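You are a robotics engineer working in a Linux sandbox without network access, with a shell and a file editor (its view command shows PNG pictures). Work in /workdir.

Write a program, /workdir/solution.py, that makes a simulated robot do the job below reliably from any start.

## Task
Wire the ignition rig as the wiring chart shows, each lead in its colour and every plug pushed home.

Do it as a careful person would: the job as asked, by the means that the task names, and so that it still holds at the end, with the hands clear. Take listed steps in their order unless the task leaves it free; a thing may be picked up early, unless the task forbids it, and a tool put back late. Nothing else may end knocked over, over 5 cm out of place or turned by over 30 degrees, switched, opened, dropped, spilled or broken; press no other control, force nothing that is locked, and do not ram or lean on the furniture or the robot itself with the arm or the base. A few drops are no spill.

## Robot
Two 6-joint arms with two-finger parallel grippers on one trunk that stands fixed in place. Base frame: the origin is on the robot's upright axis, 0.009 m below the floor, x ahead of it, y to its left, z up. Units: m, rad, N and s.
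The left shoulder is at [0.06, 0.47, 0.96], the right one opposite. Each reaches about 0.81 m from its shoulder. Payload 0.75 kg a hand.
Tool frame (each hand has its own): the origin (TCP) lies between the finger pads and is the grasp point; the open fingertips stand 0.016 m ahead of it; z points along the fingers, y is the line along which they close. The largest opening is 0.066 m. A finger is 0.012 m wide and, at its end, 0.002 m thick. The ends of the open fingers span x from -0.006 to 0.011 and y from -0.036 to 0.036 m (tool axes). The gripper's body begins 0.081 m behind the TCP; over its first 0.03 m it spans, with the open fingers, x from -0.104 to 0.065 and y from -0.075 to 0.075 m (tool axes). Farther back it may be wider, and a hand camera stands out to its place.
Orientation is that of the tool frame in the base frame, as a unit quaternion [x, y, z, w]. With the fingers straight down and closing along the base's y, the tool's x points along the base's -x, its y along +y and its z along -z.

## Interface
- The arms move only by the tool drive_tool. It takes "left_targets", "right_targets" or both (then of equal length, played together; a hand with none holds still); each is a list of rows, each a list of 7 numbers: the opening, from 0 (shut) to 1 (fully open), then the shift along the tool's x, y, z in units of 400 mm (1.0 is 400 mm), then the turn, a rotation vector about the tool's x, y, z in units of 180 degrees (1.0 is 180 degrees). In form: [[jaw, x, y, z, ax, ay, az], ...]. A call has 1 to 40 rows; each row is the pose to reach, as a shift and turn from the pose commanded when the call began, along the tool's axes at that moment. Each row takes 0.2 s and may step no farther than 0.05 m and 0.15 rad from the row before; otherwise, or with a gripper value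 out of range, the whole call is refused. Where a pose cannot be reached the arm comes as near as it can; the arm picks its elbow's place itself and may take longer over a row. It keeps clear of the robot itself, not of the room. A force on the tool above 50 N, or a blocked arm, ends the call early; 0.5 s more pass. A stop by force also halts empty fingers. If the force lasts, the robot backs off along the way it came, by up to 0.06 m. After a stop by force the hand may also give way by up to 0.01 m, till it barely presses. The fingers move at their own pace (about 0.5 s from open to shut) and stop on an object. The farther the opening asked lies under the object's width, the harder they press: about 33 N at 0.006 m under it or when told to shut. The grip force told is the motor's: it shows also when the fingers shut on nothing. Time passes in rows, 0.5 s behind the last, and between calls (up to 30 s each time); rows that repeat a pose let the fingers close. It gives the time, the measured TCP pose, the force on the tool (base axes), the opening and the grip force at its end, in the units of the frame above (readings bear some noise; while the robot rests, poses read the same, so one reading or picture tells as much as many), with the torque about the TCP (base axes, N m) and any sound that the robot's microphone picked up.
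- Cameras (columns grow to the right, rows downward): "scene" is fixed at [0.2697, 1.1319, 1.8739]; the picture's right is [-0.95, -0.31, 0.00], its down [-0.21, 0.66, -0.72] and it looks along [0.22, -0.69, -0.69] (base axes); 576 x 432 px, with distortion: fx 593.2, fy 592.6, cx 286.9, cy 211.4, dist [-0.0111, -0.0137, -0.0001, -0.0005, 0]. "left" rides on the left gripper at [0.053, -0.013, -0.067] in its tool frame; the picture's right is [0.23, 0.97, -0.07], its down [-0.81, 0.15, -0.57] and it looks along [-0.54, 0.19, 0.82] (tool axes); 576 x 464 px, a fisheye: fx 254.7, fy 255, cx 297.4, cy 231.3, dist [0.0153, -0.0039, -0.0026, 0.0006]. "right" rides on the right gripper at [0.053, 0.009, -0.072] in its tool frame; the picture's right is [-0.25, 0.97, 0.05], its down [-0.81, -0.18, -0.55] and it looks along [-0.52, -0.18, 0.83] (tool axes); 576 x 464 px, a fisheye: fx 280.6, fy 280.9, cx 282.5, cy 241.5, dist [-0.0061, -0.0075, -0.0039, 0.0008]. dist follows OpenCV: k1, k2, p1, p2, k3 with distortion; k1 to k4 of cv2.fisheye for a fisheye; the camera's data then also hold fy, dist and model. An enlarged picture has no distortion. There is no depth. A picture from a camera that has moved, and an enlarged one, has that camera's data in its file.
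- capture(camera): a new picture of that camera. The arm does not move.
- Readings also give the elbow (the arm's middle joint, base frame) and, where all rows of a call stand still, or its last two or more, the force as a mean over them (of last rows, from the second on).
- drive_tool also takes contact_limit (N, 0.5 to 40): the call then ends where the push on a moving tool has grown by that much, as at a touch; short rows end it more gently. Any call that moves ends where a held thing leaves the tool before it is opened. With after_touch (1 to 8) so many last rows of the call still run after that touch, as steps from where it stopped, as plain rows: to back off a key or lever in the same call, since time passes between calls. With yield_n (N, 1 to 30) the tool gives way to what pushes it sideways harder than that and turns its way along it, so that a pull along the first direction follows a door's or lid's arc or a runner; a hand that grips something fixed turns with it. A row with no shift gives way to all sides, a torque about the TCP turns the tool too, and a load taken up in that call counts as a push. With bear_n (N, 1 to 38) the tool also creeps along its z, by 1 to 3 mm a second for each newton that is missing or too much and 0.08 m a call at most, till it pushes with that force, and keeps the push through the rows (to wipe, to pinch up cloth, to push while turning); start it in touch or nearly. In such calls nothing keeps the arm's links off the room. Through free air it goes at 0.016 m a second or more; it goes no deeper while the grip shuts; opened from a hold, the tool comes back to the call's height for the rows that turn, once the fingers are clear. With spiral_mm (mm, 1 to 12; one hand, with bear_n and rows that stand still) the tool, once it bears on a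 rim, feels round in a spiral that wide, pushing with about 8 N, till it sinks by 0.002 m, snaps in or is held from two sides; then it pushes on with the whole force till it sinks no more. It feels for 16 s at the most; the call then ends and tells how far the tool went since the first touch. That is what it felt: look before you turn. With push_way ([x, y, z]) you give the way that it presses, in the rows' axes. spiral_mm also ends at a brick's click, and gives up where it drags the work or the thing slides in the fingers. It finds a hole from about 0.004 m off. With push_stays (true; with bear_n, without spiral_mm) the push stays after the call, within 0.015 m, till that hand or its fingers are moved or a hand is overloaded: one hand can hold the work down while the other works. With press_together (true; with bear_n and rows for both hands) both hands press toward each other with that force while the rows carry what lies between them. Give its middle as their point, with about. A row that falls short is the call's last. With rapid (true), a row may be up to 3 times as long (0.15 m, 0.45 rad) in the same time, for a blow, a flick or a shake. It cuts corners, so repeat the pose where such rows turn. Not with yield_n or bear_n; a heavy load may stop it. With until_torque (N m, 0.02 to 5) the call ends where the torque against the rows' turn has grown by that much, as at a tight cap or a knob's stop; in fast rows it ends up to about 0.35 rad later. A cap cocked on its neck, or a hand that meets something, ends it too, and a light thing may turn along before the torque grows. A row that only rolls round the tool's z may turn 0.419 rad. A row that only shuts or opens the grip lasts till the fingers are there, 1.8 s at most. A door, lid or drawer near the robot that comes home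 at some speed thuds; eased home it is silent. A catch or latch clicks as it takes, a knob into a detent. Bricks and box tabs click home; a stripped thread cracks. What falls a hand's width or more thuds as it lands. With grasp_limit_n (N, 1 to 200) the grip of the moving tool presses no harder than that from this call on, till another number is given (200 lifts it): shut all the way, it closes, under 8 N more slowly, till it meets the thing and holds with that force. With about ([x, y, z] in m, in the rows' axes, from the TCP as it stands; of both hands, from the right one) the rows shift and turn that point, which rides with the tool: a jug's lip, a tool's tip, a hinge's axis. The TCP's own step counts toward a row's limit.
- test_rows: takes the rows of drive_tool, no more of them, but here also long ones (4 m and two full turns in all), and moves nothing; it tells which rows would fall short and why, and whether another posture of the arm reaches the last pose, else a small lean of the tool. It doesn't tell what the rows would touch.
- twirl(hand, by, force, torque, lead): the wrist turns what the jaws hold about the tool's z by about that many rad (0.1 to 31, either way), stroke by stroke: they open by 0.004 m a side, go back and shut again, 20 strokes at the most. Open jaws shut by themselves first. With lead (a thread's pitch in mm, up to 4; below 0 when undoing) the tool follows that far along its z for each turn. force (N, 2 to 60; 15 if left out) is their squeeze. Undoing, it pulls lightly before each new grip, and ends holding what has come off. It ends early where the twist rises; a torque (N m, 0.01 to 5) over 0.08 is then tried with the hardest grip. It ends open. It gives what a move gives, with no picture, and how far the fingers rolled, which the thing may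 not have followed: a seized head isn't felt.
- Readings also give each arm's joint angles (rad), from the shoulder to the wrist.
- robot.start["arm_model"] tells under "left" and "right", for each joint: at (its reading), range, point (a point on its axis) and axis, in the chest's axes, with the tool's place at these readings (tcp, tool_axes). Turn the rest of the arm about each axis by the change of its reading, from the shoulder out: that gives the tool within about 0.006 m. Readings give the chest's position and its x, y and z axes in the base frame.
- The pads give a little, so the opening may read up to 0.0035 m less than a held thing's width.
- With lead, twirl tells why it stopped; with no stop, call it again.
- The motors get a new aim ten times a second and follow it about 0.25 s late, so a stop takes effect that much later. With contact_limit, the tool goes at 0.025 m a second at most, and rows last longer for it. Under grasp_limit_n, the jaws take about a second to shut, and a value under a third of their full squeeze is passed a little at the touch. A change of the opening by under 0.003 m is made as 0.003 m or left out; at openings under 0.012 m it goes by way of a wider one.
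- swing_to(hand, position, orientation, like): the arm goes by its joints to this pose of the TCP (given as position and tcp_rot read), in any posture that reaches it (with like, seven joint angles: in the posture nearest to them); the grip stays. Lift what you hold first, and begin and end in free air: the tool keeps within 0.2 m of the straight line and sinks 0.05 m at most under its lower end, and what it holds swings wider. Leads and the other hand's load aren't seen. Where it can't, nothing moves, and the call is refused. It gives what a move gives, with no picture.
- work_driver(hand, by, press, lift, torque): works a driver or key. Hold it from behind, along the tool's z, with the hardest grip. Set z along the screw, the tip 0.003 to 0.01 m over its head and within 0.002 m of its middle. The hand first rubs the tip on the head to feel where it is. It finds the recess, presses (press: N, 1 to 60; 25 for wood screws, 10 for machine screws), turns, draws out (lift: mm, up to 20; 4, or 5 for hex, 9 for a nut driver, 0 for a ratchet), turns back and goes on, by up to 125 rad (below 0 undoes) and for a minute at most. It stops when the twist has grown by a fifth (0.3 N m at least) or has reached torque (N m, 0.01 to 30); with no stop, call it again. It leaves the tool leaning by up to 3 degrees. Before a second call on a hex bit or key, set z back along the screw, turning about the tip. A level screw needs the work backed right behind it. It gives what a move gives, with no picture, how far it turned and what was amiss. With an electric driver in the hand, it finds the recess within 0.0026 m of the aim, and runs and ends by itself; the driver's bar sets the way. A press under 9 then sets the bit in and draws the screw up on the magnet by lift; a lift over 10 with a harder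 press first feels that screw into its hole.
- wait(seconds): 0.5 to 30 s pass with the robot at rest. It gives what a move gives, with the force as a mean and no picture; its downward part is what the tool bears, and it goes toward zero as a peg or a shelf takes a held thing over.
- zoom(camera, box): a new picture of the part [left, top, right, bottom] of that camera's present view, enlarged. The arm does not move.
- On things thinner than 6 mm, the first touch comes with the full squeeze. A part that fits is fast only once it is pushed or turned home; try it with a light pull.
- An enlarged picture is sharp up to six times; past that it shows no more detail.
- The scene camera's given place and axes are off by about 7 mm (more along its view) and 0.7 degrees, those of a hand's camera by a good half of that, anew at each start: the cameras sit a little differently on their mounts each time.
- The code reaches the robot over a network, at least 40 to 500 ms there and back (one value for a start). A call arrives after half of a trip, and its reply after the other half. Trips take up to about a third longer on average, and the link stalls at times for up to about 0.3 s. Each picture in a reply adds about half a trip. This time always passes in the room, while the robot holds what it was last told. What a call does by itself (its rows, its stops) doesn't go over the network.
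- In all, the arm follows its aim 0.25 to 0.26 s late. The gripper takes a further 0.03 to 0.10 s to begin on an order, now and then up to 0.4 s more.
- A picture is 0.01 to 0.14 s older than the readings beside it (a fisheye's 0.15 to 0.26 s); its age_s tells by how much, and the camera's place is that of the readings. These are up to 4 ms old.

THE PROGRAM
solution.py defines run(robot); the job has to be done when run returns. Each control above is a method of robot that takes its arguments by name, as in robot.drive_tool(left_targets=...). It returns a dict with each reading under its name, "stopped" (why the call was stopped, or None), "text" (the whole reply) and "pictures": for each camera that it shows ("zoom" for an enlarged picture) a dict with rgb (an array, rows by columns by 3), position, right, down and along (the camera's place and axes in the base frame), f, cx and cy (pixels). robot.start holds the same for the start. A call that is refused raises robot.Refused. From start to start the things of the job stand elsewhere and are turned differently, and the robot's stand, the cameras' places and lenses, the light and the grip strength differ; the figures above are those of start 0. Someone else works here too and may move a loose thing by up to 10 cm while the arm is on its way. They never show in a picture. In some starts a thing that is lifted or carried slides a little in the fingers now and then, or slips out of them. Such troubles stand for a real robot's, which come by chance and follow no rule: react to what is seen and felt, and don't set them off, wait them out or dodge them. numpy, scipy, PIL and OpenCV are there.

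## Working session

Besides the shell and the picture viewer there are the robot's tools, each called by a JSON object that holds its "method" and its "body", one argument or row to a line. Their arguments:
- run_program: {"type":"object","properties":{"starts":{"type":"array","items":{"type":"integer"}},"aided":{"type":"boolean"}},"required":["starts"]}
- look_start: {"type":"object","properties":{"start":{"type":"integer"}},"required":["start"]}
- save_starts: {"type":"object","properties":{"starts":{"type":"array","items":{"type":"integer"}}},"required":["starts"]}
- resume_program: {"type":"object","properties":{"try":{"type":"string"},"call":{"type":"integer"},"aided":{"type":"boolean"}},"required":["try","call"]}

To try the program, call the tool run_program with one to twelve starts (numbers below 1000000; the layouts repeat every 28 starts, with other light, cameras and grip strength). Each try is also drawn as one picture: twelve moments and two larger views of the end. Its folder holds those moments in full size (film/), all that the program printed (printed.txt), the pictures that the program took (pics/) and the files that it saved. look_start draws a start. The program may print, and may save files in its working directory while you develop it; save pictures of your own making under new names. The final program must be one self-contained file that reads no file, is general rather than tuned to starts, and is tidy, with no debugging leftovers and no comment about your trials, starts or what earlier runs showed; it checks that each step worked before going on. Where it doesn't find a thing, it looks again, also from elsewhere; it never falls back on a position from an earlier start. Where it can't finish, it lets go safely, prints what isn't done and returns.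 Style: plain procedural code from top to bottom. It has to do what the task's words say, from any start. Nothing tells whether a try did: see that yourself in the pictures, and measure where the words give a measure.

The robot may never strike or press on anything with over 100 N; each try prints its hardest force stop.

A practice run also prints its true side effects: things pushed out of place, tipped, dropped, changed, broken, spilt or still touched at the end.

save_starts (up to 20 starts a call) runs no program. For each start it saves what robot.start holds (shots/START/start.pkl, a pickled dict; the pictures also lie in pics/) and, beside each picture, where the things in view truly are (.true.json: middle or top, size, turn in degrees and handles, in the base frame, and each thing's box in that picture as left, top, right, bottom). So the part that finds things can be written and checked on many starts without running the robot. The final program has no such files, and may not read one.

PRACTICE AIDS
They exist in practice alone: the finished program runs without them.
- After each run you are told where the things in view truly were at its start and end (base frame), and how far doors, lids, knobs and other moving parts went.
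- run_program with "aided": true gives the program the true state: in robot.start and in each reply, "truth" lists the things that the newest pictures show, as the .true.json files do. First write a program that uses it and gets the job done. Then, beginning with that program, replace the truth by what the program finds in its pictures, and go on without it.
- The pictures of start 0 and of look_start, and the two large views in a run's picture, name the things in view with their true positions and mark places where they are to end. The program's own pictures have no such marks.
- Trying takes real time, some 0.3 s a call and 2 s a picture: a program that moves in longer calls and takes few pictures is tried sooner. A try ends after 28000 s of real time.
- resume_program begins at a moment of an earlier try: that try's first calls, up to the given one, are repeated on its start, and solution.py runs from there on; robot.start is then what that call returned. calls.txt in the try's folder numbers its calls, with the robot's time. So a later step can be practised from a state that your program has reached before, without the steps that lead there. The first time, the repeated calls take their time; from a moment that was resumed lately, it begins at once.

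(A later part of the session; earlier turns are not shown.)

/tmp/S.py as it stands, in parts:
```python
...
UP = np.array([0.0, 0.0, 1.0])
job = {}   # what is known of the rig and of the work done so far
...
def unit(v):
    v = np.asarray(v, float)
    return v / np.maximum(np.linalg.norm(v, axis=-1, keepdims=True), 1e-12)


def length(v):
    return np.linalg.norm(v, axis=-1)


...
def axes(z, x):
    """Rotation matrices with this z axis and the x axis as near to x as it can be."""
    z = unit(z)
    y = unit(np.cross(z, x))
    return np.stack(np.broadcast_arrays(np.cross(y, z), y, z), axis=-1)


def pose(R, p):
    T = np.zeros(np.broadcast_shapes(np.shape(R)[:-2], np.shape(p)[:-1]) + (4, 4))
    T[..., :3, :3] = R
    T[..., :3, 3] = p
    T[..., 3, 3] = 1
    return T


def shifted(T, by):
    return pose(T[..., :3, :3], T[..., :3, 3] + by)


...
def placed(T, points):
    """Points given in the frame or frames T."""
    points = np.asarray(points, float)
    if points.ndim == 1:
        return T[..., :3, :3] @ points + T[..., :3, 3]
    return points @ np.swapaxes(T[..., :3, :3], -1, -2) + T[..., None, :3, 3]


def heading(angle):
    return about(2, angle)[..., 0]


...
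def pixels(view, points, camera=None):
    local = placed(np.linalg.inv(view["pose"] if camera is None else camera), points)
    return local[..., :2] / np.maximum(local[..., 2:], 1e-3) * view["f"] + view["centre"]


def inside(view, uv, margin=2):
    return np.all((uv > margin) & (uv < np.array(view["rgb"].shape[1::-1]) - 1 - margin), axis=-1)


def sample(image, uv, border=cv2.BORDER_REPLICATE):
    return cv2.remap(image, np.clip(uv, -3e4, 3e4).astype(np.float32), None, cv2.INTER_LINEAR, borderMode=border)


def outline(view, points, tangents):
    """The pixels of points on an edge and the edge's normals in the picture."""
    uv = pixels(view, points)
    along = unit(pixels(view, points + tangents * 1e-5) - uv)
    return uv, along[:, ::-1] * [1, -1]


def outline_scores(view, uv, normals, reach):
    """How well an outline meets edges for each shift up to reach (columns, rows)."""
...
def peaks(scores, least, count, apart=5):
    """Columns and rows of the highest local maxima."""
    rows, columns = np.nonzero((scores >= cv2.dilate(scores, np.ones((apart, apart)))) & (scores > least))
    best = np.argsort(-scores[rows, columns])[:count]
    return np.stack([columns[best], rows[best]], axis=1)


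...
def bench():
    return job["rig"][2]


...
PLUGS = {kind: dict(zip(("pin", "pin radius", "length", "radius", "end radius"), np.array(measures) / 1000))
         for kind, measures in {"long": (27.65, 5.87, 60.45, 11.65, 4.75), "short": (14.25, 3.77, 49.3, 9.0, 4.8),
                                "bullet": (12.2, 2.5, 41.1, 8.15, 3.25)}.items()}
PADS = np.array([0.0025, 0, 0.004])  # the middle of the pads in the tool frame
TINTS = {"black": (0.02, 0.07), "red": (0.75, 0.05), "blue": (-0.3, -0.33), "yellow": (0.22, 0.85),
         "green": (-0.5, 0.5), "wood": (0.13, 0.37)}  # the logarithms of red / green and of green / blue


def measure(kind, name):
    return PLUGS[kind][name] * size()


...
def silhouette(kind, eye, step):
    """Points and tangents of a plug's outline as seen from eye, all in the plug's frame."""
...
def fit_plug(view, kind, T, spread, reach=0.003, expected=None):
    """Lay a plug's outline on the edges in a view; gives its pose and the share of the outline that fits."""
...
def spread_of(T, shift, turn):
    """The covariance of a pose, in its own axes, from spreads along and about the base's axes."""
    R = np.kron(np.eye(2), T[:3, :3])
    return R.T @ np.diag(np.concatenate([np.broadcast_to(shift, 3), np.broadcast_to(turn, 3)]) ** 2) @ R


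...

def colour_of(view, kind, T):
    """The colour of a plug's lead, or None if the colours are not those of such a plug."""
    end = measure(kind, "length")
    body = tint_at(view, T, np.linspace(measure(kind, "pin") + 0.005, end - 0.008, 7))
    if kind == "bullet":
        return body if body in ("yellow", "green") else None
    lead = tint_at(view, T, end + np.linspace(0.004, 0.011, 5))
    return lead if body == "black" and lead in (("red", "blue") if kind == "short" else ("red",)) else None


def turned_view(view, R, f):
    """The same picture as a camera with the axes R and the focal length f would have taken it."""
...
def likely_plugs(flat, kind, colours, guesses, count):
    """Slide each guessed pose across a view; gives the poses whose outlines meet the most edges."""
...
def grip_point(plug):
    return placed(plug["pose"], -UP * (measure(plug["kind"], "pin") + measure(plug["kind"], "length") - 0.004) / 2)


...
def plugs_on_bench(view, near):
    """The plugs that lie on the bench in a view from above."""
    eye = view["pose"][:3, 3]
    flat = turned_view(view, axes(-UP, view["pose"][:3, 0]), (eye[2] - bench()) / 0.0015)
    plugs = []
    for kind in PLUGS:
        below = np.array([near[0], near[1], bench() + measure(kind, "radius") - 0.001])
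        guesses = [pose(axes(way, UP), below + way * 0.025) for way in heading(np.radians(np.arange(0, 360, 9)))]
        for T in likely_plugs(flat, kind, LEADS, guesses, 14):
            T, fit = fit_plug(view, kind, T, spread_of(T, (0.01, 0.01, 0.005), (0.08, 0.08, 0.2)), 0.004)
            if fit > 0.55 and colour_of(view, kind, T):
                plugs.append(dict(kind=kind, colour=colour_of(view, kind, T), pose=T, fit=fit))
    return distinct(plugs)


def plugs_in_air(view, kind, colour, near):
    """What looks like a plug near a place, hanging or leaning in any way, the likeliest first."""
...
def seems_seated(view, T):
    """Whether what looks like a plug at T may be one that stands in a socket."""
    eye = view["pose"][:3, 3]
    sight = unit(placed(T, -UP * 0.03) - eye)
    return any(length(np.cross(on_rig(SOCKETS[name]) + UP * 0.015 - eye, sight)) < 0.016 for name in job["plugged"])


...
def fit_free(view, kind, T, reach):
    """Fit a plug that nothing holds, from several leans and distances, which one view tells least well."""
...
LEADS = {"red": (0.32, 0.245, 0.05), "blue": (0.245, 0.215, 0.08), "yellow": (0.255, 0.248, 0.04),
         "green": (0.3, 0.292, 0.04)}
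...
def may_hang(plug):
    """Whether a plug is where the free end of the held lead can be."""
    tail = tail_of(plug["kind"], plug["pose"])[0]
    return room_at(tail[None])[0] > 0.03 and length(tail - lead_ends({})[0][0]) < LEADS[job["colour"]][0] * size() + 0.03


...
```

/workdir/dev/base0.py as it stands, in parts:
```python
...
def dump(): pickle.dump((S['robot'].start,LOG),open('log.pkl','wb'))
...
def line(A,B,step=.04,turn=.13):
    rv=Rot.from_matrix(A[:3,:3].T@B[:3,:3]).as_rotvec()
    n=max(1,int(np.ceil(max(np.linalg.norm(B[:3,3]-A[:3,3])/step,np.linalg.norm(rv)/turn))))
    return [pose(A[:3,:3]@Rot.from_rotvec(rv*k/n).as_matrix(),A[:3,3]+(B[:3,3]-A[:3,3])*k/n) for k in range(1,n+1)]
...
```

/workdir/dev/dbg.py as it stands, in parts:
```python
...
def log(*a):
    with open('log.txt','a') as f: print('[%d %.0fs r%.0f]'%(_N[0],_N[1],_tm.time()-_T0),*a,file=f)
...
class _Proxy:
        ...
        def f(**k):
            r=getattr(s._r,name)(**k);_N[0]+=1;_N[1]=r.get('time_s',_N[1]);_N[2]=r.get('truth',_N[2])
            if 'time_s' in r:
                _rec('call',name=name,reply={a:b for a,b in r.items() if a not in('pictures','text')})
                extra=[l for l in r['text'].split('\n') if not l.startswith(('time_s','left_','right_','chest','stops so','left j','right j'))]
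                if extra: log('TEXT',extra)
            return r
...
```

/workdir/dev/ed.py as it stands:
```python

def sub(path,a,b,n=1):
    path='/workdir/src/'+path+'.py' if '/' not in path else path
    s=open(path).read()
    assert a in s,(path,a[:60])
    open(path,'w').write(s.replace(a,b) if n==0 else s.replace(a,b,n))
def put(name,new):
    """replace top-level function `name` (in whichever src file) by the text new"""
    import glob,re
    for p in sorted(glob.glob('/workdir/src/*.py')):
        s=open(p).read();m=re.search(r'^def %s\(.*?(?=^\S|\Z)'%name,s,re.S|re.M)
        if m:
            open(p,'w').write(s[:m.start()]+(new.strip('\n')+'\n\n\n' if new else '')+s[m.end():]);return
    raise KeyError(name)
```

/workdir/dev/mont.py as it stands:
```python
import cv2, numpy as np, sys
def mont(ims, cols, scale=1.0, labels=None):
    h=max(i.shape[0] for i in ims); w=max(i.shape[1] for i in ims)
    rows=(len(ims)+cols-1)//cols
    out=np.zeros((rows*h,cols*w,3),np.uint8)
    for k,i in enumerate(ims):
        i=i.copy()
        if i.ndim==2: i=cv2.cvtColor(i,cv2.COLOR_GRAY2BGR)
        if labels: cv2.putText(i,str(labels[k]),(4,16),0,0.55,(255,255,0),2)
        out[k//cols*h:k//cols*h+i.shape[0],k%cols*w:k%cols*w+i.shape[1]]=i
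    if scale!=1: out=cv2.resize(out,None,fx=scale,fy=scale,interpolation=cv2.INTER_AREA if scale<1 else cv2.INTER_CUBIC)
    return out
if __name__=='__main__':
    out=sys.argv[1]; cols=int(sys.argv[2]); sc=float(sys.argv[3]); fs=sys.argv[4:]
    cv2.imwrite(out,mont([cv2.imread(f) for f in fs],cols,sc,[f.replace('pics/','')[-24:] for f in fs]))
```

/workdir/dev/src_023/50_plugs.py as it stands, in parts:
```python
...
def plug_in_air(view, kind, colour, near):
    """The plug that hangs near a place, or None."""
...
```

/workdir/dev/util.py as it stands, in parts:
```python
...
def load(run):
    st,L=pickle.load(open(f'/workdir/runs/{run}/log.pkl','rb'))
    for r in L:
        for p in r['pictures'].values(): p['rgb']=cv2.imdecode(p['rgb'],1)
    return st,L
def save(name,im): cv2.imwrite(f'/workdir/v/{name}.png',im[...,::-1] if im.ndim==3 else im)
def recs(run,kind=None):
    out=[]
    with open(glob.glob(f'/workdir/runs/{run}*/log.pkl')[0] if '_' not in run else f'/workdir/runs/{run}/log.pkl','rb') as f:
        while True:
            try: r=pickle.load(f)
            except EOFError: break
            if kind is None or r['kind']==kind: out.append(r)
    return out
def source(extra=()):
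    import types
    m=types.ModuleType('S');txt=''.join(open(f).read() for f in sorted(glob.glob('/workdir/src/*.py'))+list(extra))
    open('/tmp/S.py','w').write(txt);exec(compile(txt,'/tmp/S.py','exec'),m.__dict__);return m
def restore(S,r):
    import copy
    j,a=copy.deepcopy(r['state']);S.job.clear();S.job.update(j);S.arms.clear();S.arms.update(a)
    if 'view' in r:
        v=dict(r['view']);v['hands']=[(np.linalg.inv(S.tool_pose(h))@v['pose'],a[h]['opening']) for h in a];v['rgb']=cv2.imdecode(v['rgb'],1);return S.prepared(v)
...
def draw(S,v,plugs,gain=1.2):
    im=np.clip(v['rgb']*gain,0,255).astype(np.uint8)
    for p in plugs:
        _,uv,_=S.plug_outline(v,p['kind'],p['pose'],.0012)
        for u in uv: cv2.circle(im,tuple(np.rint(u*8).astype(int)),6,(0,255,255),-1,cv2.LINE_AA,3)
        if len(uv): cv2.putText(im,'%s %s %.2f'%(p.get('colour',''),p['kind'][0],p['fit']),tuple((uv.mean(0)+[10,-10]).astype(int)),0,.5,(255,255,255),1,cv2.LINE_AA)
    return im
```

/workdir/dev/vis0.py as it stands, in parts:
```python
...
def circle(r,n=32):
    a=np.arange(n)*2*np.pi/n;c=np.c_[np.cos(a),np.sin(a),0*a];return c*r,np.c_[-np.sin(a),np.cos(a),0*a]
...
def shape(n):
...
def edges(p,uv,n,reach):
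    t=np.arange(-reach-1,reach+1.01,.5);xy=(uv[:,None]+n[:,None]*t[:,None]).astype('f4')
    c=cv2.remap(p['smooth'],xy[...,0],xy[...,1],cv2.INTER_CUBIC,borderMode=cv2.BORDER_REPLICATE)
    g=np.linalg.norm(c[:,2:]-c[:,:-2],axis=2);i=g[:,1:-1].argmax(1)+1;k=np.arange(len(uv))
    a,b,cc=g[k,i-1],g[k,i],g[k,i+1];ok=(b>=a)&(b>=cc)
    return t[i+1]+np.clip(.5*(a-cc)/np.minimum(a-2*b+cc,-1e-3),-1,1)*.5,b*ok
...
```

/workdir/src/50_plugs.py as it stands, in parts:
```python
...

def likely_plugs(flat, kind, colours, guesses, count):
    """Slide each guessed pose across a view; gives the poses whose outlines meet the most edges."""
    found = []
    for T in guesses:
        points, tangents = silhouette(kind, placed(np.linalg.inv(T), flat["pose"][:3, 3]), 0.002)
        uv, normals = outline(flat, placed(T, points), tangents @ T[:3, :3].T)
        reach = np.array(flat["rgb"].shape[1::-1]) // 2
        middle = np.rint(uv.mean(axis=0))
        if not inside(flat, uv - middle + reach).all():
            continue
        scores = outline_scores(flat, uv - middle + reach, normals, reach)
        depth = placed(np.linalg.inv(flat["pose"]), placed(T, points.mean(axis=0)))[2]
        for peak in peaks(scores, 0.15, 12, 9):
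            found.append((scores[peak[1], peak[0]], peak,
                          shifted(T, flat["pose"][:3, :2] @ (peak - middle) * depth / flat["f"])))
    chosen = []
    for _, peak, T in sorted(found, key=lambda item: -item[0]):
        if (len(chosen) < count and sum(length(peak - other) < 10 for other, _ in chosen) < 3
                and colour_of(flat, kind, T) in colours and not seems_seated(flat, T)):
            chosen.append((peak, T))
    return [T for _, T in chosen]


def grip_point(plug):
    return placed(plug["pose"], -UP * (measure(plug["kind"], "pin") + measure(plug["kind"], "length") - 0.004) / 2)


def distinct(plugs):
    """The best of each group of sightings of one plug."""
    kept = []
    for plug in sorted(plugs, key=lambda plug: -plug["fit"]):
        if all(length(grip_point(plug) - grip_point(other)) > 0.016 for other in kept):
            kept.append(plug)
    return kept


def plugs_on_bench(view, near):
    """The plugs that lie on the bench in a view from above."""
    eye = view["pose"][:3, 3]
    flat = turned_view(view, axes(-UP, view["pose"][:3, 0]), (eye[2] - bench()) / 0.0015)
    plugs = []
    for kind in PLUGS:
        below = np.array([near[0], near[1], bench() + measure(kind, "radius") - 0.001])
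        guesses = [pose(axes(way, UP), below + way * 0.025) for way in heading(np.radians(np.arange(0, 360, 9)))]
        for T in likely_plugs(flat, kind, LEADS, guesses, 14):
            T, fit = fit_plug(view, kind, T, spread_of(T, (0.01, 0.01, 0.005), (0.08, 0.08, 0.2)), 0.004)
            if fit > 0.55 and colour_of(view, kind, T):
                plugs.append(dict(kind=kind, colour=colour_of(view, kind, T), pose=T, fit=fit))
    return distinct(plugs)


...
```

View /workdir/v/views.png

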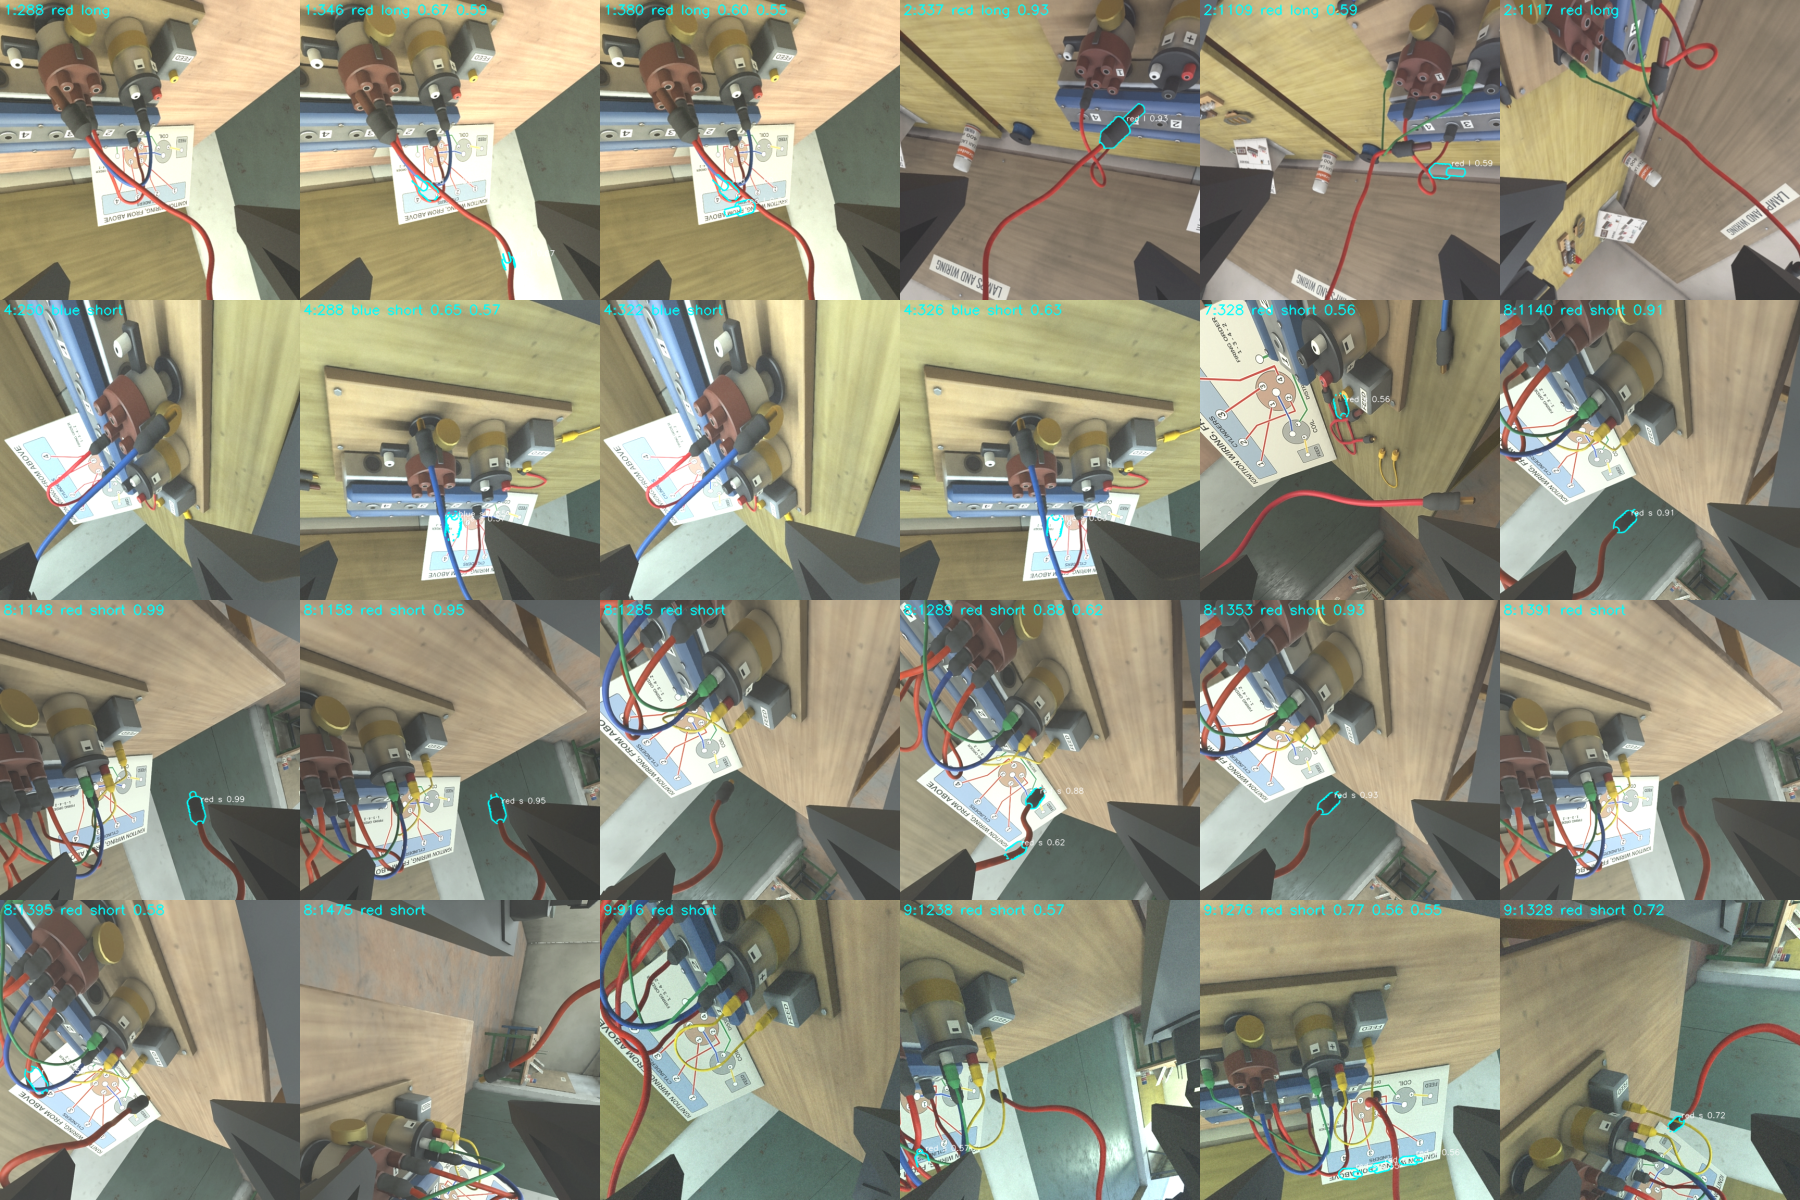

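```bash
cd /workdir/dev && cat > t22.py <<'E'
from util import *
S=source()
for run,n,px in (('023_start4',250,(152,130)),('023_start4',288,(122,132)),('023_start7',328,(240,203)),('023_start8',1285,(122,192)),('023_start8',1395,(138,203)),('023_start1',288,(83,122))):
    r=[x for x in recs(run,'view') if x['n']==n][0];v=restore(S,r);h=v['hand'];kind=S.job['parts'][h]['kind']
    px=np.array(px)*max(v['rgb'].shape[:2])/300
    got=[];f=S.likely_plugs
    def lp(flat,*a):
        got.extend(f(flat,*a));lp.flat=flat;return got
    S.likely_plugs=lp;S.plugs_in_air(v,kind,S.job['colour'],r['target']);S.likely_plugs=f
    print(run,n,len(got),lp.flat['rgb'].shape,v['f'],lp.flat['f'],'rgb',v['smooth'][int(px[1]),int(px[0])])
    for i,T in enumerate(got):
        d=S.length(S.pixels(v,S.grip_point(dict(kind=kind,pose=T)))-px)
        if d<25:
            T2,fit=S.fit_plug(v,kind,T,S.spread_of(T,.03,.3));T3,f3=S.fit_free(v,kind,T2,.02)
            print('   ',i,int(d),'%.2f %.2f'%(fit,f3),S.colour_of(v,kind,T2),S.may_hang(dict(kind=kind,pose=T2)),(T2[:3,3]-r['target']).round(2),T2[:3,2].round(1))
E
python3 t22.py
```

```text
023_start4 250 14 (307, 318, 3) 452.9 212.6720953780347 rgb [78.9576 83.1741 82.3603]
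023_start4 288 14 (326, 246, 3) 453.8 223.66522118502573 rgb [64.4315 68.4367 66.4407]
023_start7 328 14 (332, 338, 3) 461.5 211.9649665558087 rgb [79.8326 81.021  77.3069]
023_start8 1285 14 (342, 344, 3) 464.3 212.82442756981402 rgb [62.2873 64.3388 61.4654]
023_start8 1395 14 (366, 365, 3) 462.5 223.80239061117695 rgb [59.4208 60.5821 57.9179]
023_start1 288 14 (283, 265, 3) 493.1 212.5200188651518 rgb [54.6926 55.0361 49.052 ]
```

```bash
cd /workdir/dev && cat > /tmp/p4.py <<'E'
import sys;sys.path.insert(0,'/workdir/dev')
from ed import *
put('tint_at','''def tints_of(rgb):
    """The names of some colours."""
    tint = -np.diff(np.log(rgb + 3), axis=-1)
    names = np.array(list(TINTS))[length(tint[..., None, :] - list(TINTS.values())).argmin(axis=-1)]
    return np.where((names == "black") & (rgb.min(axis=-1) > 165), "white", names)


def tint_at(view, T, behind):
    """The name of the colour on a plug's axis, at some distances behind its tip."""
    rgb = sample(view["smooth"], pixels(view, placed(T, -UP * np.reshape(behind, (-1, 1))))[None])[0]
    return str(tints_of(np.median(rgb, axis=0)))
''')
put('likely_plugs','''def likely_plugs(flat, kind, colours, guesses, count):
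    """Slide each guessed pose across a view; gives the poses that meet the right colours and the most edges."""
    reach = np.array(flat["rgb"].shape[1::-1]) // 2
    tints = tints_of(flat["smooth"])
    colours = [colour for colour in colours if (colour in ("yellow", "green")) == (kind == "bullet")]
    lead, body = (np.pad(np.isin(tints, names), reach[::-1, None]).astype(np.float32)
                  for names in (colours, colours if kind == "bullet" else ["black"]))
    lead, body = cv2.dilate(lead, np.ones((3, 3))), cv2.blur(body, (5, 5)) ** 0.5
    behind = np.array([measure(kind, "pin") + 0.007, measure(kind, "length") - 0.012, measure(kind, "length") + 0.008])
    found = []
    for T in guesses:
        points, tangents = silhouette(kind, placed(np.linalg.inv(T), flat["pose"][:3, 3]), 0.002)
        uv, normals = outline(flat, placed(T, points), tangents @ T[:3, :3].T)
        middle = np.rint(uv.mean(axis=0))
        probes = np.rint(pixels(flat, placed(T, -UP * behind[:, None])) - middle + reach).astype(int)
        if not inside(flat, np.vstack([uv - middle + reach, probes])).all():
            continue
        scores = outline_scores(flat, uv - middle + reach, normals, reach)
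        for mask, (u, v) in zip((body, body, lead), probes):
            scores *= mask[v:v + scores.shape[0], u:u + scores.shape[1]]
        depth = placed(np.linalg.inv(flat["pose"]), placed(T, points.mean(axis=0)))[2]
        for peak in peaks(scores, 0.12, 5, 9):
            found.append((scores[peak[1], peak[0]] * length(uv - middle).mean() ** 0.5, peak,
                          shifted(T, flat["pose"][:3, :2] @ (peak - middle) * depth / flat["f"])))
    chosen = []
    for _, peak, T in sorted(found, key=lambda item: -item[0]):
        if len(chosen) < count and sum(length(peak - other) < 10 for other, _ in chosen) < 3 and not seems_seated(flat, T):
            chosen.append((peak, T))
    return [T for _, T in chosen]
''')
E
python3 /tmp/p4.py && python3 t22.py
```

```text
023_start4 250 14 (307, 318, 3) 452.9 212.6720953780347 rgb [78.9576 83.1741 82.3603]
023_start4 288 14 (326, 246, 3) 453.8 223.66522118502573 rgb [64.4315 68.4367 66.4407]
023_start7 328 14 (332, 338, 3) 461.5 211.9649665558087 rgb [79.8326 81.021  77.3069]
    7 8 0.99 0.99 red True [-0.13  0.01 -0.04] [-0.8 -0.  -0.6]
023_start8 1285 14 (342, 344, 3) 464.3 212.82442756981402 rgb [62.2873 64.3388 61.4654]
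023_start8 1395 14 (366, 365, 3) 462.5 223.80239061117695 rgb [59.4208 60.5821 57.9179]
023_start1 288 14 (283, 265, 3) 493.1 212.5200188651518 rgb [54.6926 55.0361 49.052 ]
```

```bash
cd /workdir/dev && cat > t23.py <<'E'
from util import *
S=source();ims=[]
C=dict(black=(0,0,0),red=(255,0,0),blue=(0,0,255),yellow=(255,255,0),green=(0,255,0),wood=(150,110,60),white=(255,255,255))
for run,n,px in (('023_start4',250,(152,130)),('023_start4',288,(122,132)),('023_start8',1285,(122,192)),('023_start8',1395,(138,203))):
    r=[x for x in recs(run,'view') if x['n']==n][0];v=restore(S,r);h=v['hand'];kind=S.job['parts'][h]['kind']
    got=[];f=S.likely_plugs
    def lp(flat,*a):
        got.extend(f(flat,*a));lp.flat=flat;return got
    S.likely_plugs=lp;S.plugs_in_air(v,kind,S.job['colour'],r['target']);S.likely_plugs=f
    fl=lp.flat;fl['hands']=[];t=S.tints_of(fl['smooth']);m=np.zeros(t.shape+(3,),np.uint8)
    for k,c in C.items(): m[t==k]=c
    a=fl['rgb'].copy()
    for i,T in enumerate(got):
        p=S.pixels(fl,S.placed(T,[[0,0,0],[0,0,-.05]])).astype(int);cv2.line(a,tuple(p[0]),tuple(p[1]),(0,255,255));cv2.circle(a,tuple(p[1]),2,(0,255,0),-1)
    ims.append(np.vstack([cv2.resize(x,(420,420)) for x in (a,m)]))
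save('views',np.hstack(ims))
E
python3 t23.py
```

```text
(no output)
```

View /workdir/v/views.png

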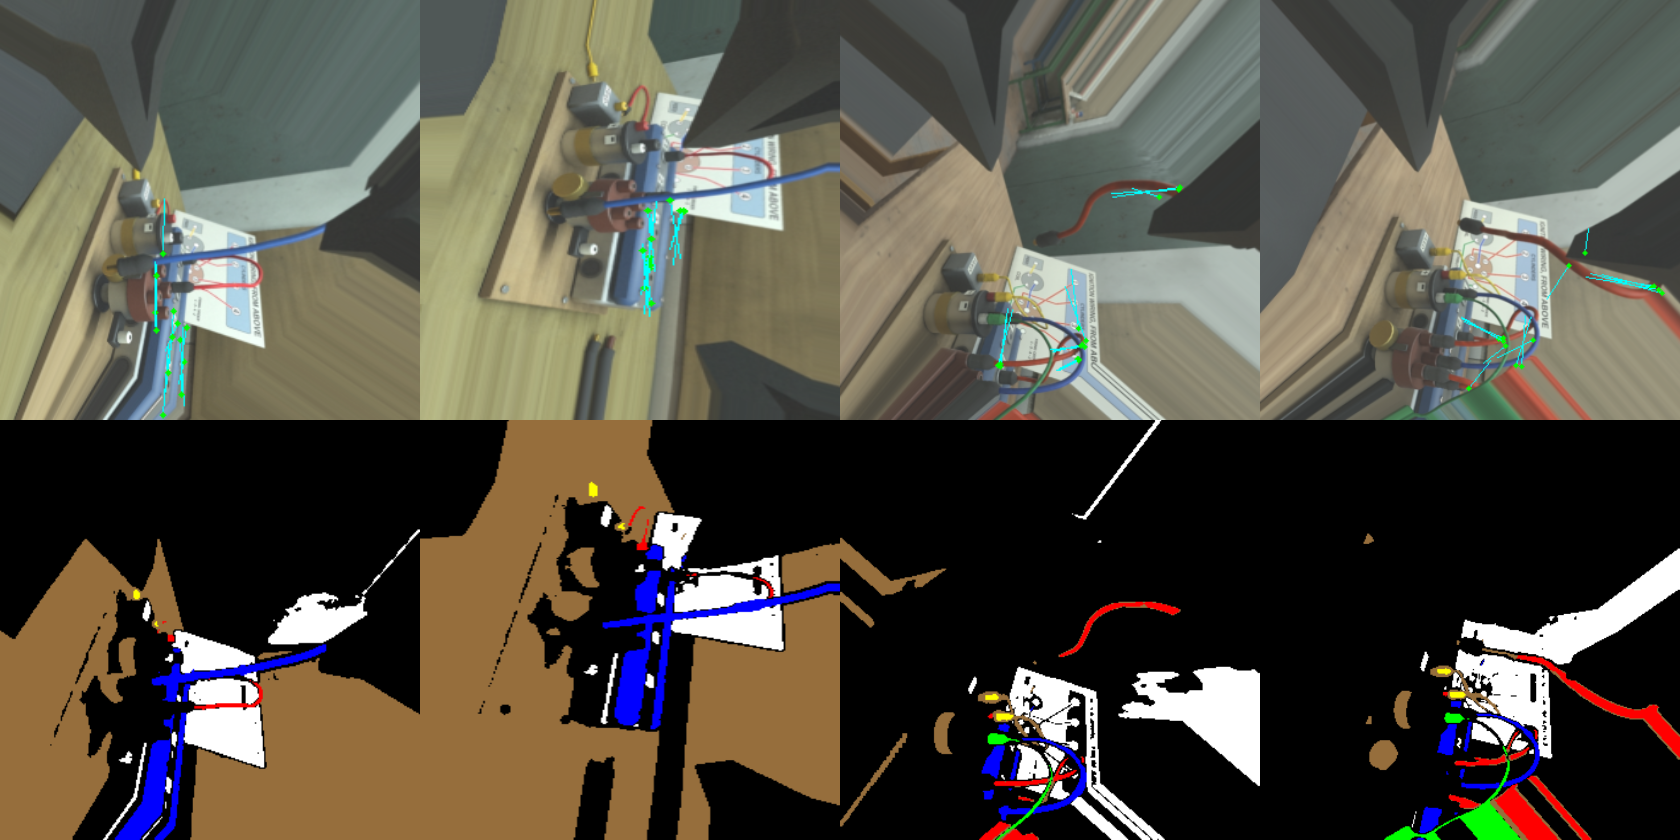

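```bash
cd /workdir/dev && cat > t24.py <<'E'
# colour statistics of true plugs (old detector on logged surveys and hanging views), cached as test set
from util import *
import types
m=types.ModuleType('S');exec(''.join(open(f).read() for f in sorted(glob.glob('/workdir/dev/src_023/*.py'))),m.__dict__);S=m
out=[];part=int(sys.argv[1])
for d in sorted(glob.glob('/workdir/runs/02[23]*'))[part::2]:
    run=d.split('/')[-1];V=recs(run,'view')
    sv=[r for r in V if r['who'][0] in('survey','find_plug')][:5]
    for r in sv+[r for r in V if r['who'][0]=='see_hanging'][:7]:
        v=restore(S,r);h=v['hand']
        if r['who'][0]=='see_hanging':
            P=[p for p in [S.plug_in_air(v,S.job['parts'][h]['kind'],S.job['colour'],r['target'])] if p]
        else: P=S.plugs_on_bench(v,r['target'])
        out.append((run,r,[p for p in P if p['fit']>.75]))
pickle.dump(out,open('/tmp/set%d.pkl'%part,'wb'))
E
export OMP_NUM_THREADS=1; time (python3 t24.py 0 & python3 t24.py 1; wait)
cat > t25.py <<'E'
from util import *
import collections
S=source();D=collections.defaultdict(list)
for k in (0,1):
  for run,r,P in pickle.load(open('/tmp/set%d.pkl'%k,'rb')):
    v=restore(S,r)
    at=lambda T,b:np.median(S.sample(v['smooth'],S.pixels(v,S.placed(T,-S.UP*np.reshape(b,(-1,1))))[None])[0],axis=0)
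    if r['who'][0]!='see_hanging': D['wood'].append(np.median(v['smooth'].reshape(-1,3),axis=0))
    for p in P:
        e=S.measure(p['kind'],'length')
        D[p['colour']+' lead'].append(at(p['pose'],e+np.linspace(.004,.011,5)))
        D['black' if p['kind']!='bullet' else p['colour']].append(at(p['pose'],np.linspace(S.measure(p['kind'],'pin')+.005,e-.008,7)))
for k,a in D.items():
    a=np.array(a);hsv=cv2.cvtColor((a/255).astype(np.float32)[None],cv2.COLOR_RGB2HSV)[0];hsv[:,0]=(hsv[:,0]+40)%360-40
    pc=lambda x:' '.join('%.0f'%y for y in np.percentile(x,[0,5,50,95,100]))
    print('%-12s'%k,len(a),'hue',pc(hsv[:,0]),'| sat',pc(hsv[:,1]*100),'| val',pc(hsv[:,2]*255),'| s2',pc(100*np.ptp(a,axis=1)/(a.max(1)-25)))
for run,n,px in (('023_start8',1285,(120,205)),('023_start8',1395,(128,213)),('023_start8',1391,(178,210))):
    r=[x for x in recs(run,'view') if x['n']==n][0];v=restore(S,r);px=(np.array(px)*max(v['rgb'].shape[:2])/300).astype(int)
    w=v['smooth'][px[1]-3:px[1]+4,px[0]-5:px[0]+6].reshape(-1,3);print(w[(w[:,0]-w[:,1]).argmax()])
E
python3 t25.py
```

```text
wood         69 hue 21 31 46 76 183 | sat 4 10 29 39 46 | val 84 91 143 190 226 | s2 6 12 35 47 55
red lead     145 hue -4 -3 6 11 11 | sat 50 54 61 66 71 | val 89 122 167 211 242 | s2 59 65 72 79 85
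black        169 hue 18 36 113 218 271 | sat 2 3 7 15 23 | val 51 63 81 98 110 | s2 3 4 11 21 42
yellow lead  53 hue 41 41 47 55 56 | sat 36 58 65 70 73 | val 107 113 177 240 253 | s2 44 65 76 87 89
yellow       53 hue 39 39 46 58 58 | sat 59 60 64 69 70 | val 107 116 195 249 255 | s2 65 69 75 81 82
blue lead    24 hue 215 216 221 224 224 | sat 39 44 52 64 65 | val 100 120 148 190 202 | s2 49 52 64 75 77
green lead   27 hue 101 115 131 141 141 | sat 29 33 45 51 54 | val 71 76 145 162 170 | s2 37 46 55 64 67
green        27 hue 99 118 132 138 138 | sat 34 35 44 49 51 | val 75 83 152 168 172 | s2 45 47 54 59 61
[92.0851 56.4714 47.975 ]
[97.56   62.0427 53.6609]
[91.4749 59.3353 51.0086]
real	2m31.561s
user	4m52.054s
sys	0m2.286s
```

```bash
cd /workdir/dev && cat > /tmp/p5.py <<'E'
import sys;sys.path.insert(0,'/workdir/dev')
from ed import *
sub('50_plugs','''TINTS = {"black": (0.02, 0.07), "red": (0.75, 0.05), "blue": (-0.3, -0.33), "yellow": (0.22, 0.85),
         "green": (-0.5, 0.5), "wood": (0.13, 0.37)}  # the logarithms of red / green and of green / blue
''','''# Each colour's hue and how far that may be off, in degrees, and its least saturation.
TINTS = {"red": (1, 16, 0.36), "blue": (220, 18, 0.3), "yellow": (50, 16, 0.52), "green": (125, 35, 0.27)}
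COLOURS = {"long": ["red"], "short": ["red", "blue"], "bullet": ["yellow", "green"]}
''')
put('tints_of','''def has_tint(rgb, name):
    """Which pixels have the colour of this name."""
    hue, saturation, value = cv2.split(cv2.cvtColor(rgb / 255, cv2.COLOR_RGB2HSV))
    if name == "black":
        return (saturation < 0.3) & (value < 0.55)
    middle, off, least = TINTS[name]
    return (np.abs((hue - middle + 180) % 360 - 180) < off) & (saturation > least)
''')
put('tint_at','')
put('colour_of','''def colour_of(view, kind, T):
    """The colour of a plug's lead, or None if the colours are not those of such a plug."""
    end = measure(kind, "length")
    behind = np.linspace([measure(kind, "pin") + 0.005, end + 0.004], [end - 0.008, end + 0.011], 7)
    rgb = np.median(sample(view["smooth"], pixels(view, placed(T, -UP * behind[..., None]))), axis=0, keepdims=True)
    return next((colour for colour in COLOURS[kind]
                 if has_tint(rgb, colour if kind == "bullet" else "black")[0, 0] and has_tint(rgb, colour)[0, 1]), None)
''')
sub('50_plugs','''    tints = tints_of(flat["smooth"])
    colours = [colour for colour in colours if (colour in ("yellow", "green")) == (kind == "bullet")]
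    lead, body = (np.pad(np.isin(tints, names), reach[::-1, None]).astype(np.float32)
                  for names in (colours, colours if kind == "bullet" else ["black"]))
''','''    lead, body = (np.pad(sum(has_tint(flat["smooth"], name) for name in names), reach[::-1, None]).astype(np.float32)
                  for names in (colours, colours if kind == "bullet" else ["black"]))
''')
sub('50_plugs','likely_plugs(flat, kind, LEADS, guesses, 14)','likely_plugs(flat, kind, COLOURS[kind], guesses, 14)')
E
python3 /tmp/p5.py && python3 t22.py && cat > t26.py <<'E'
# regression on the cached set
from util import *
S=source();n=miss=new=0
for run,r,P in pickle.load(open('/tmp/set%s.pkl'%sys.argv[1],'rb'))[::int(sys.argv[2])]:
    v=restore(S,r);h=v['hand']
    if r['who'][0]=='see_hanging': Q=[p for p in S.plugs_in_air(v,S.job['parts'][h]['kind'],S.job['colour'],r['target']) if S.may_hang(p)][:1]
    else: Q=S.plugs_on_bench(v,r['target'])
    same=lambda p,q:p['kind']==q['kind'] and S.length(S.pixels(v,S.grip_point(p))-S.pixels(v,S.grip_point(q)))<10
    n+=len(P)
    for p in P:
        if not any(same(p,q) for q in Q): miss+=1;print('MISS',run,r['n'],r['who'][0],p['colour'],p['kind'],'%.2f'%p['fit'])
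    for q in Q:
        if not any(same(p,q) for p in P): new+=1;print('new',run,r['n'],r['who'][0],q['colour'],q['kind'],'%.2f'%q['fit'])
print(n,miss,new)
E
export OMP_NUM_THREADS=1; time (python3 t26.py 0 2 & python3 t26.py 1 2; wait)
```

```text
023_start4 250 14 (307, 318, 3) 452.9 212.6720953780347 rgb [78.9576 83.1741 82.3603]
    7 9 0.72 0.71 blue True [-0.02 -0.04 -0.03] [-0.3 -0.5 -0.8]
    8 10 0.86 0.90 blue True [-0.01 -0.03 -0.04] [-0.  -0.2 -1. ]
    12 9 0.66 0.90 blue True [-0.   -0.03 -0.04] [ 0.1 -0.  -1. ]
023_start4 288 14 (326, 246, 3) 453.8 223.66522118502573 rgb [64.4315 68.4367 66.4407]
023_start7 328 14 (332, 338, 3) 461.5 211.9649665558087 rgb [79.8326 81.021  77.3069]
    8 8 0.99 0.99 red True [-0.13  0.01 -0.04] [-0.8 -0.  -0.6]
023_start8 1285 14 (342, 344, 3) 464.3 212.82442756981402 rgb [62.2873 64.3388 61.4654]
    13 5 0.83 0.83 red True [0.04 0.05 0.02] [ 0.5  0.3 -0.8]
023_start8 1395 14 (366, 365, 3) 462.5 223.80239061117695 rgb [59.4208 60.5821 57.9179]
    0 2 0.72 0.90 red True [0.01 0.05 0.02] [ 0.2  0.5 -0.9]
    1 2 0.91 0.91 red True [0.02 0.05 0.03] [ 0.3  0.5 -0.8]
    2 5 0.56 0.90 None True [0.02 0.05 0.02] [ 0.2  0.4 -0.9]
023_start1 288 14 (283, 265, 3) 493.1 212.5200188651518 rgb [54.6926 55.0361 49.052 ]
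    1 16 0.44 0.87 red False [ 0.09 -0.04 -0.12] [-0.1 -0.6 -0.8]
    2 12 0.53 0.79 red True [ 0.05 -0.06 -0.09] [-0.1 -0.5 -0.9]
    7 15 0.38 0.48 red False [ 0.16  0.   -0.14] [ 0.3 -0.2 -0.9]
new 022_start0 352 find_plug red short 0.63
MISS 022_start2 174 see_hanging red short 0.86
MISS 023_start13 172 survey green bullet 0.94
new 023_start13 172 survey green bullet 0.96
new 023_start13 172 survey red short 0.64
new 023_start13 288 survey green bullet 0.97
new 023_start2 171 survey red short 0.65
new 023_start2 337 see_hanging red long 0.93
new 023_start7 328 see_hanging red short 0.99
new 023_start9 290 see_hanging blue short 0.98
81 2 8
new 022_start18 488 find_plug green bullet 0.63
new 022_start3 44 find_plug red short 0.72
MISS 022_start3 382 find_plug yellow bullet 0.97
new 022_start3 382 find_plug yellow bullet 0.66
new 023_start15 343 see_hanging blue short 0.72
new 023_start4 284 see_hanging blue short 0.89
new 023_start4 322 see_hanging blue short 0.92
new 023_start8 167 survey red long 0.84
MISS 023_start8 100 see_hanging red short 0.91
56 2 7
real	2m14.100s
user	4m18.653s
sys	0m0.235s
```

```bash
cd /workdir/dev && cat > t27.py <<'E'
from util import *
S=source();ims=[]
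A=sum([pickle.load(open('/tmp/set%d.pkl'%k,'rb')) for k in (0,1)],[])
for run,r,P in A:
    if (run,r['n']) not in (('022_start2',174),('023_start13',172),('022_start3',382),('023_start8',100)): continue
    v=restore(S,r);h=v['hand'];got=[];f=S.likely_plugs
    def lp(flat,kind,*a):
        g=f(flat,kind,*a);got.extend((kind,T) for T in g);return g
    S.likely_plugs=lp
    Q=S.plugs_in_air(v,S.job['parts'][h]['kind'],S.job['colour'],r['target']) if r['who'][0]=='see_hanging' else S.plugs_on_bench(v,r['target'])
    S.likely_plugs=f
    a=draw(S,v,Q,1)
    for k,T in got:
        p=S.pixels(v,S.placed(T,[[0,0,0],[0,0,-.05]])).astype(int);cv2.line(a,tuple(p[0]),tuple(p[1]),(255,0,255));cv2.circle(a,tuple(p[1]),2,(0,255,0),-1)
    for p in P:
        cv2.circle(a,tuple(S.pixels(v,S.grip_point(p)).astype(int)),30,(255,255,255));print(run,p['kind'],(S.grip_point(p)-r['target']).round(3),p['pose'][:3,2].round(2),S.colour_of(v,p['kind'],p['pose']),r['who'][0]=='see_hanging' and S.may_hang(p))
    print([(q['kind'],round(q['fit'],2),(S.grip_point(q)-r['target']).round(3)) for q in Q])
    ims.append(cv2.resize(a,(450,450)))
save('views',np.hstack(ims))
E
python3 t27.py
```

```text
022_start2 short [ 0.075 -0.059  0.004] [ 0.56 -0.06 -0.83] red True
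[]
023_start13 long [-0.032  0.054  0.011] [ 0.24  0.97 -0.01] red False
023_start13 bullet [-0.196  0.091  0.006] [0.86 0.52 0.  ] green False
[('long', np.float32(0.97), array([-0.032,  0.054,  0.011])), ('bullet', np.float32(0.96), array([-0.15 ,  0.124,  0.005])), ('short', np.float32(0.64), array([-0.083,  0.07 ,  0.007]))]
022_start3 short [-0.     0.    -0.001] [ 0.09 -1.   -0.  ] red False
022_start3 long [0.072 0.018 0.004] [ 0.18 -0.98 -0.02] red False
022_start3 bullet [-0.12   0.173 -0.003] [ 0.76  0.65 -0.  ] None False
[('short', np.float32(1.0), array([-0.   ,  0.   , -0.001])), ('long', np.float32(0.99), array([0.072, 0.018, 0.004])), ('bullet', np.float32(0.66), array([-0.148,  0.009, -0.005]))]
023_start8 short [ 0.069 -0.08   0.006] [ 0.59 -0.18 -0.79] red True
[]
```

View /workdir/v/views.png

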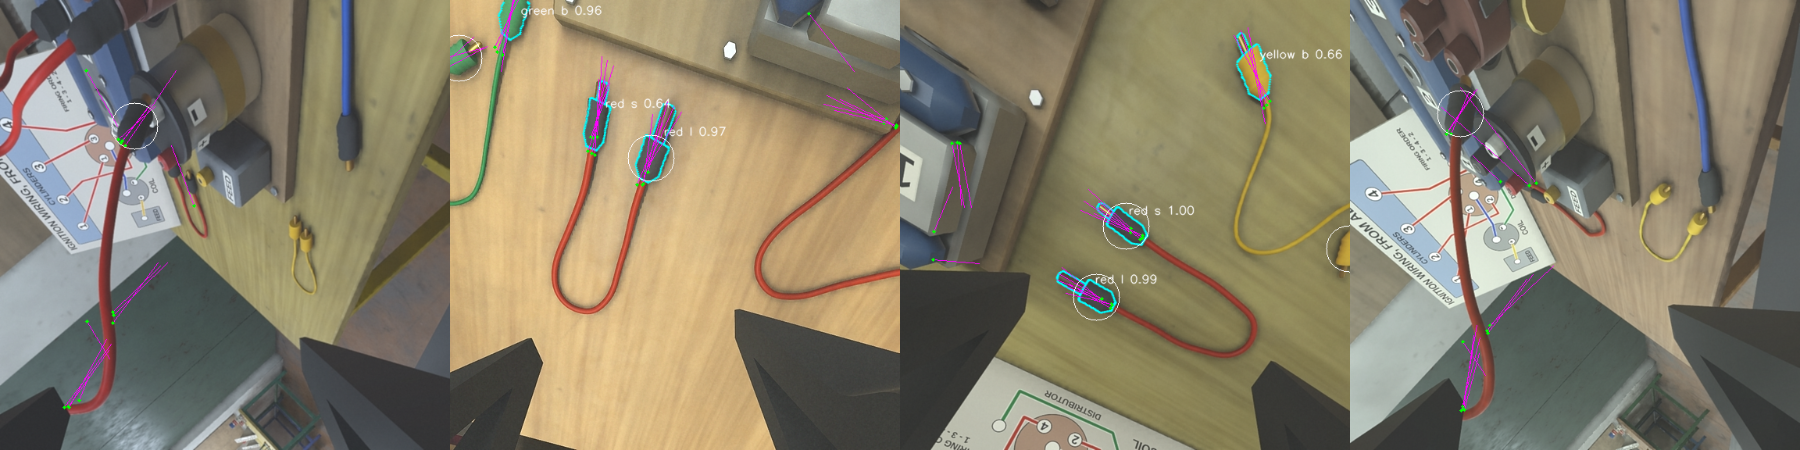

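```bash
cd /workdir/dev && cat > /tmp/p6.py <<'E'
import sys;sys.path.insert(0,'/workdir/dev')
from ed import *
sub('50_plugs','''    return [T for _, T in chosen]
''','''    return [dict(kind=kind, pose=T) for _, T in chosen]
''')
sub('50_plugs','''    """Slide each guessed pose across a view; gives the poses that meet the right colours and the most edges."""''','''    """Slide each guessed pose across a view; gives the plugs that meet the right colours and the most edges."""''')
sub('50_plugs','.mean() ** 0.5, peak','.mean() ** 0.35, peak')
put('distinct','''def refit(view, plug, shift, turn, reach):
    """A plug as it is seen in a view, if its pose was known to within this shift and turn."""
    T, fit = fit_plug(view, plug["kind"], plug["pose"], spread_of(plug["pose"], shift, turn), reach)
    return dict(plug, pose=T, fit=fit)


def refit_freely(view, plug):
    """A plug that does not fit well may do so when it leans or is farther off."""
    T, fit = fit_free(view, plug["kind"], plug["pose"], 0.015) if plug["fit"] < 0.8 else (None, 0)
    return dict(plug, pose=T, fit=fit) if fit > plug["fit"] + 0.08 else plug


def confirmed(view, candidates, colours):
    """Those of some roughly fitted plugs that are really there, the clearest first."""
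    def in_line(a, b):
        return length(np.cross(grip_point(a) - eye, unit(grip_point(b) - eye))) < 0.013

    eye, plugs = view["pose"][:3, 3], []
    for plug in sorted(candidates, key=lambda plug: -plug["fit"]):
        if plug["fit"] > 0.35 and not any(in_line(plug, other) and other["fit"] > 0.8 for other in plugs):
            plug = refit_freely(view, plug)
            plug["colour"] = colour_of(view, plug["kind"], plug["pose"])
            if plug["colour"] in colours and plug["fit"] > max([0.6] + [other["fit"] for other in plugs if in_line(plug, other)]):
                plugs = [other for other in plugs if not in_line(plug, other)] + [plug]
    return sorted(plugs, key=lambda plug: -plug["fit"])
''')
put('plugs_on_bench','''def plugs_on_bench(view, near):
    """The plugs that lie on the bench in a view from above."""
    eye = view["pose"][:3, 3]
    flat = turned_view(view, axes(-UP, view["pose"][:3, 0]), (eye[2] - bench()) / 0.0015)
    candidates = []
    for kind in PLUGS:
        below = np.array([near[0], near[1], bench() + measure(kind, "radius") - 0.001])
        guesses = [pose(axes(way, UP), below + way * 0.025) for way in heading(np.radians(np.arange(0, 360, 9)))]
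        candidates += likely_plugs(flat, kind, COLOURS[kind], guesses, 14)
    return confirmed(view, [refit(view, plug, (0.01, 0.01, 0.005), (0.08, 0.08, 0.2), 0.004) for plug in candidates], LEADS)
''')
put('plugs_in_air','''def plugs_near(view, kind, colour, near):
    """The plugs of one kind and colour that hang, lean or lie in any way near a place."""
    eye = view["pose"][:3, 3]
    R = axes(near - eye, view["pose"][:3, 0])
    flat = turned_view(view, R, min(length(near - eye) / 0.0014, view["f"]))
    ways = [R @ unit(heading(turn) + UP * away) for turn in np.radians(np.arange(0, 360, 10)) for away in (-0.8, -0.2, 0.5, 1.1)]
    guesses = [pose(axes(way, R[:, 2]), eye + (near - eye) * 1.13 ** k + way * 0.025)
               for way in ways if way[2] < 0.3 for k in range(-4, 4)]
    return confirmed(view, [refit(view, plug, 0.03, 0.3, 0.003) for plug in likely_plugs(flat, kind, [colour], guesses, 16)], [colour])
''')
sub('70_handling','plugs_in_air','plugs_near')
E
python3 /tmp/p6.py && sed -i 's/plugs_in_air/plugs_near/' t21.py t26.py && export OMP_NUM_THREADS=1 && time (python3 t26.py 0 2 & python3 t26.py 1 2; wait)
```

```text
new 022_start0 352 find_plug red short 0.94
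new 023_start13 172 survey green bullet 0.96
new 023_start13 172 survey red short 0.88
new 023_start13 288 survey green bullet 0.97
new 023_start2 171 survey red short 0.84
new 023_start2 337 see_hanging red long 0.63
new 023_start2 1113 see_hanging red long 0.66
new 023_start7 328 see_hanging red short 0.99
new 023_start9 290 see_hanging blue short 0.98
81 0 9
new 022_start18 44 find_plug red short 0.65
new 022_start18 488 find_plug green bullet 0.63
new 022_start3 44 find_plug red short 0.72
MISS 022_start3 382 find_plug yellow bullet 0.97
new 022_start3 382 find_plug yellow bullet 0.91
new 023_start1 288 see_hanging red long 0.80
new 023_start15 343 see_hanging blue short 0.86
new 023_start4 284 see_hanging blue short 0.90
new 023_start4 322 see_hanging blue short 0.93
new 023_start8 167 survey red long 0.84
MISS 023_start8 100 see_hanging red short 0.91
56 2 9
real	3m27.190s
user	6m37.818s
sys	0m0.669s
```

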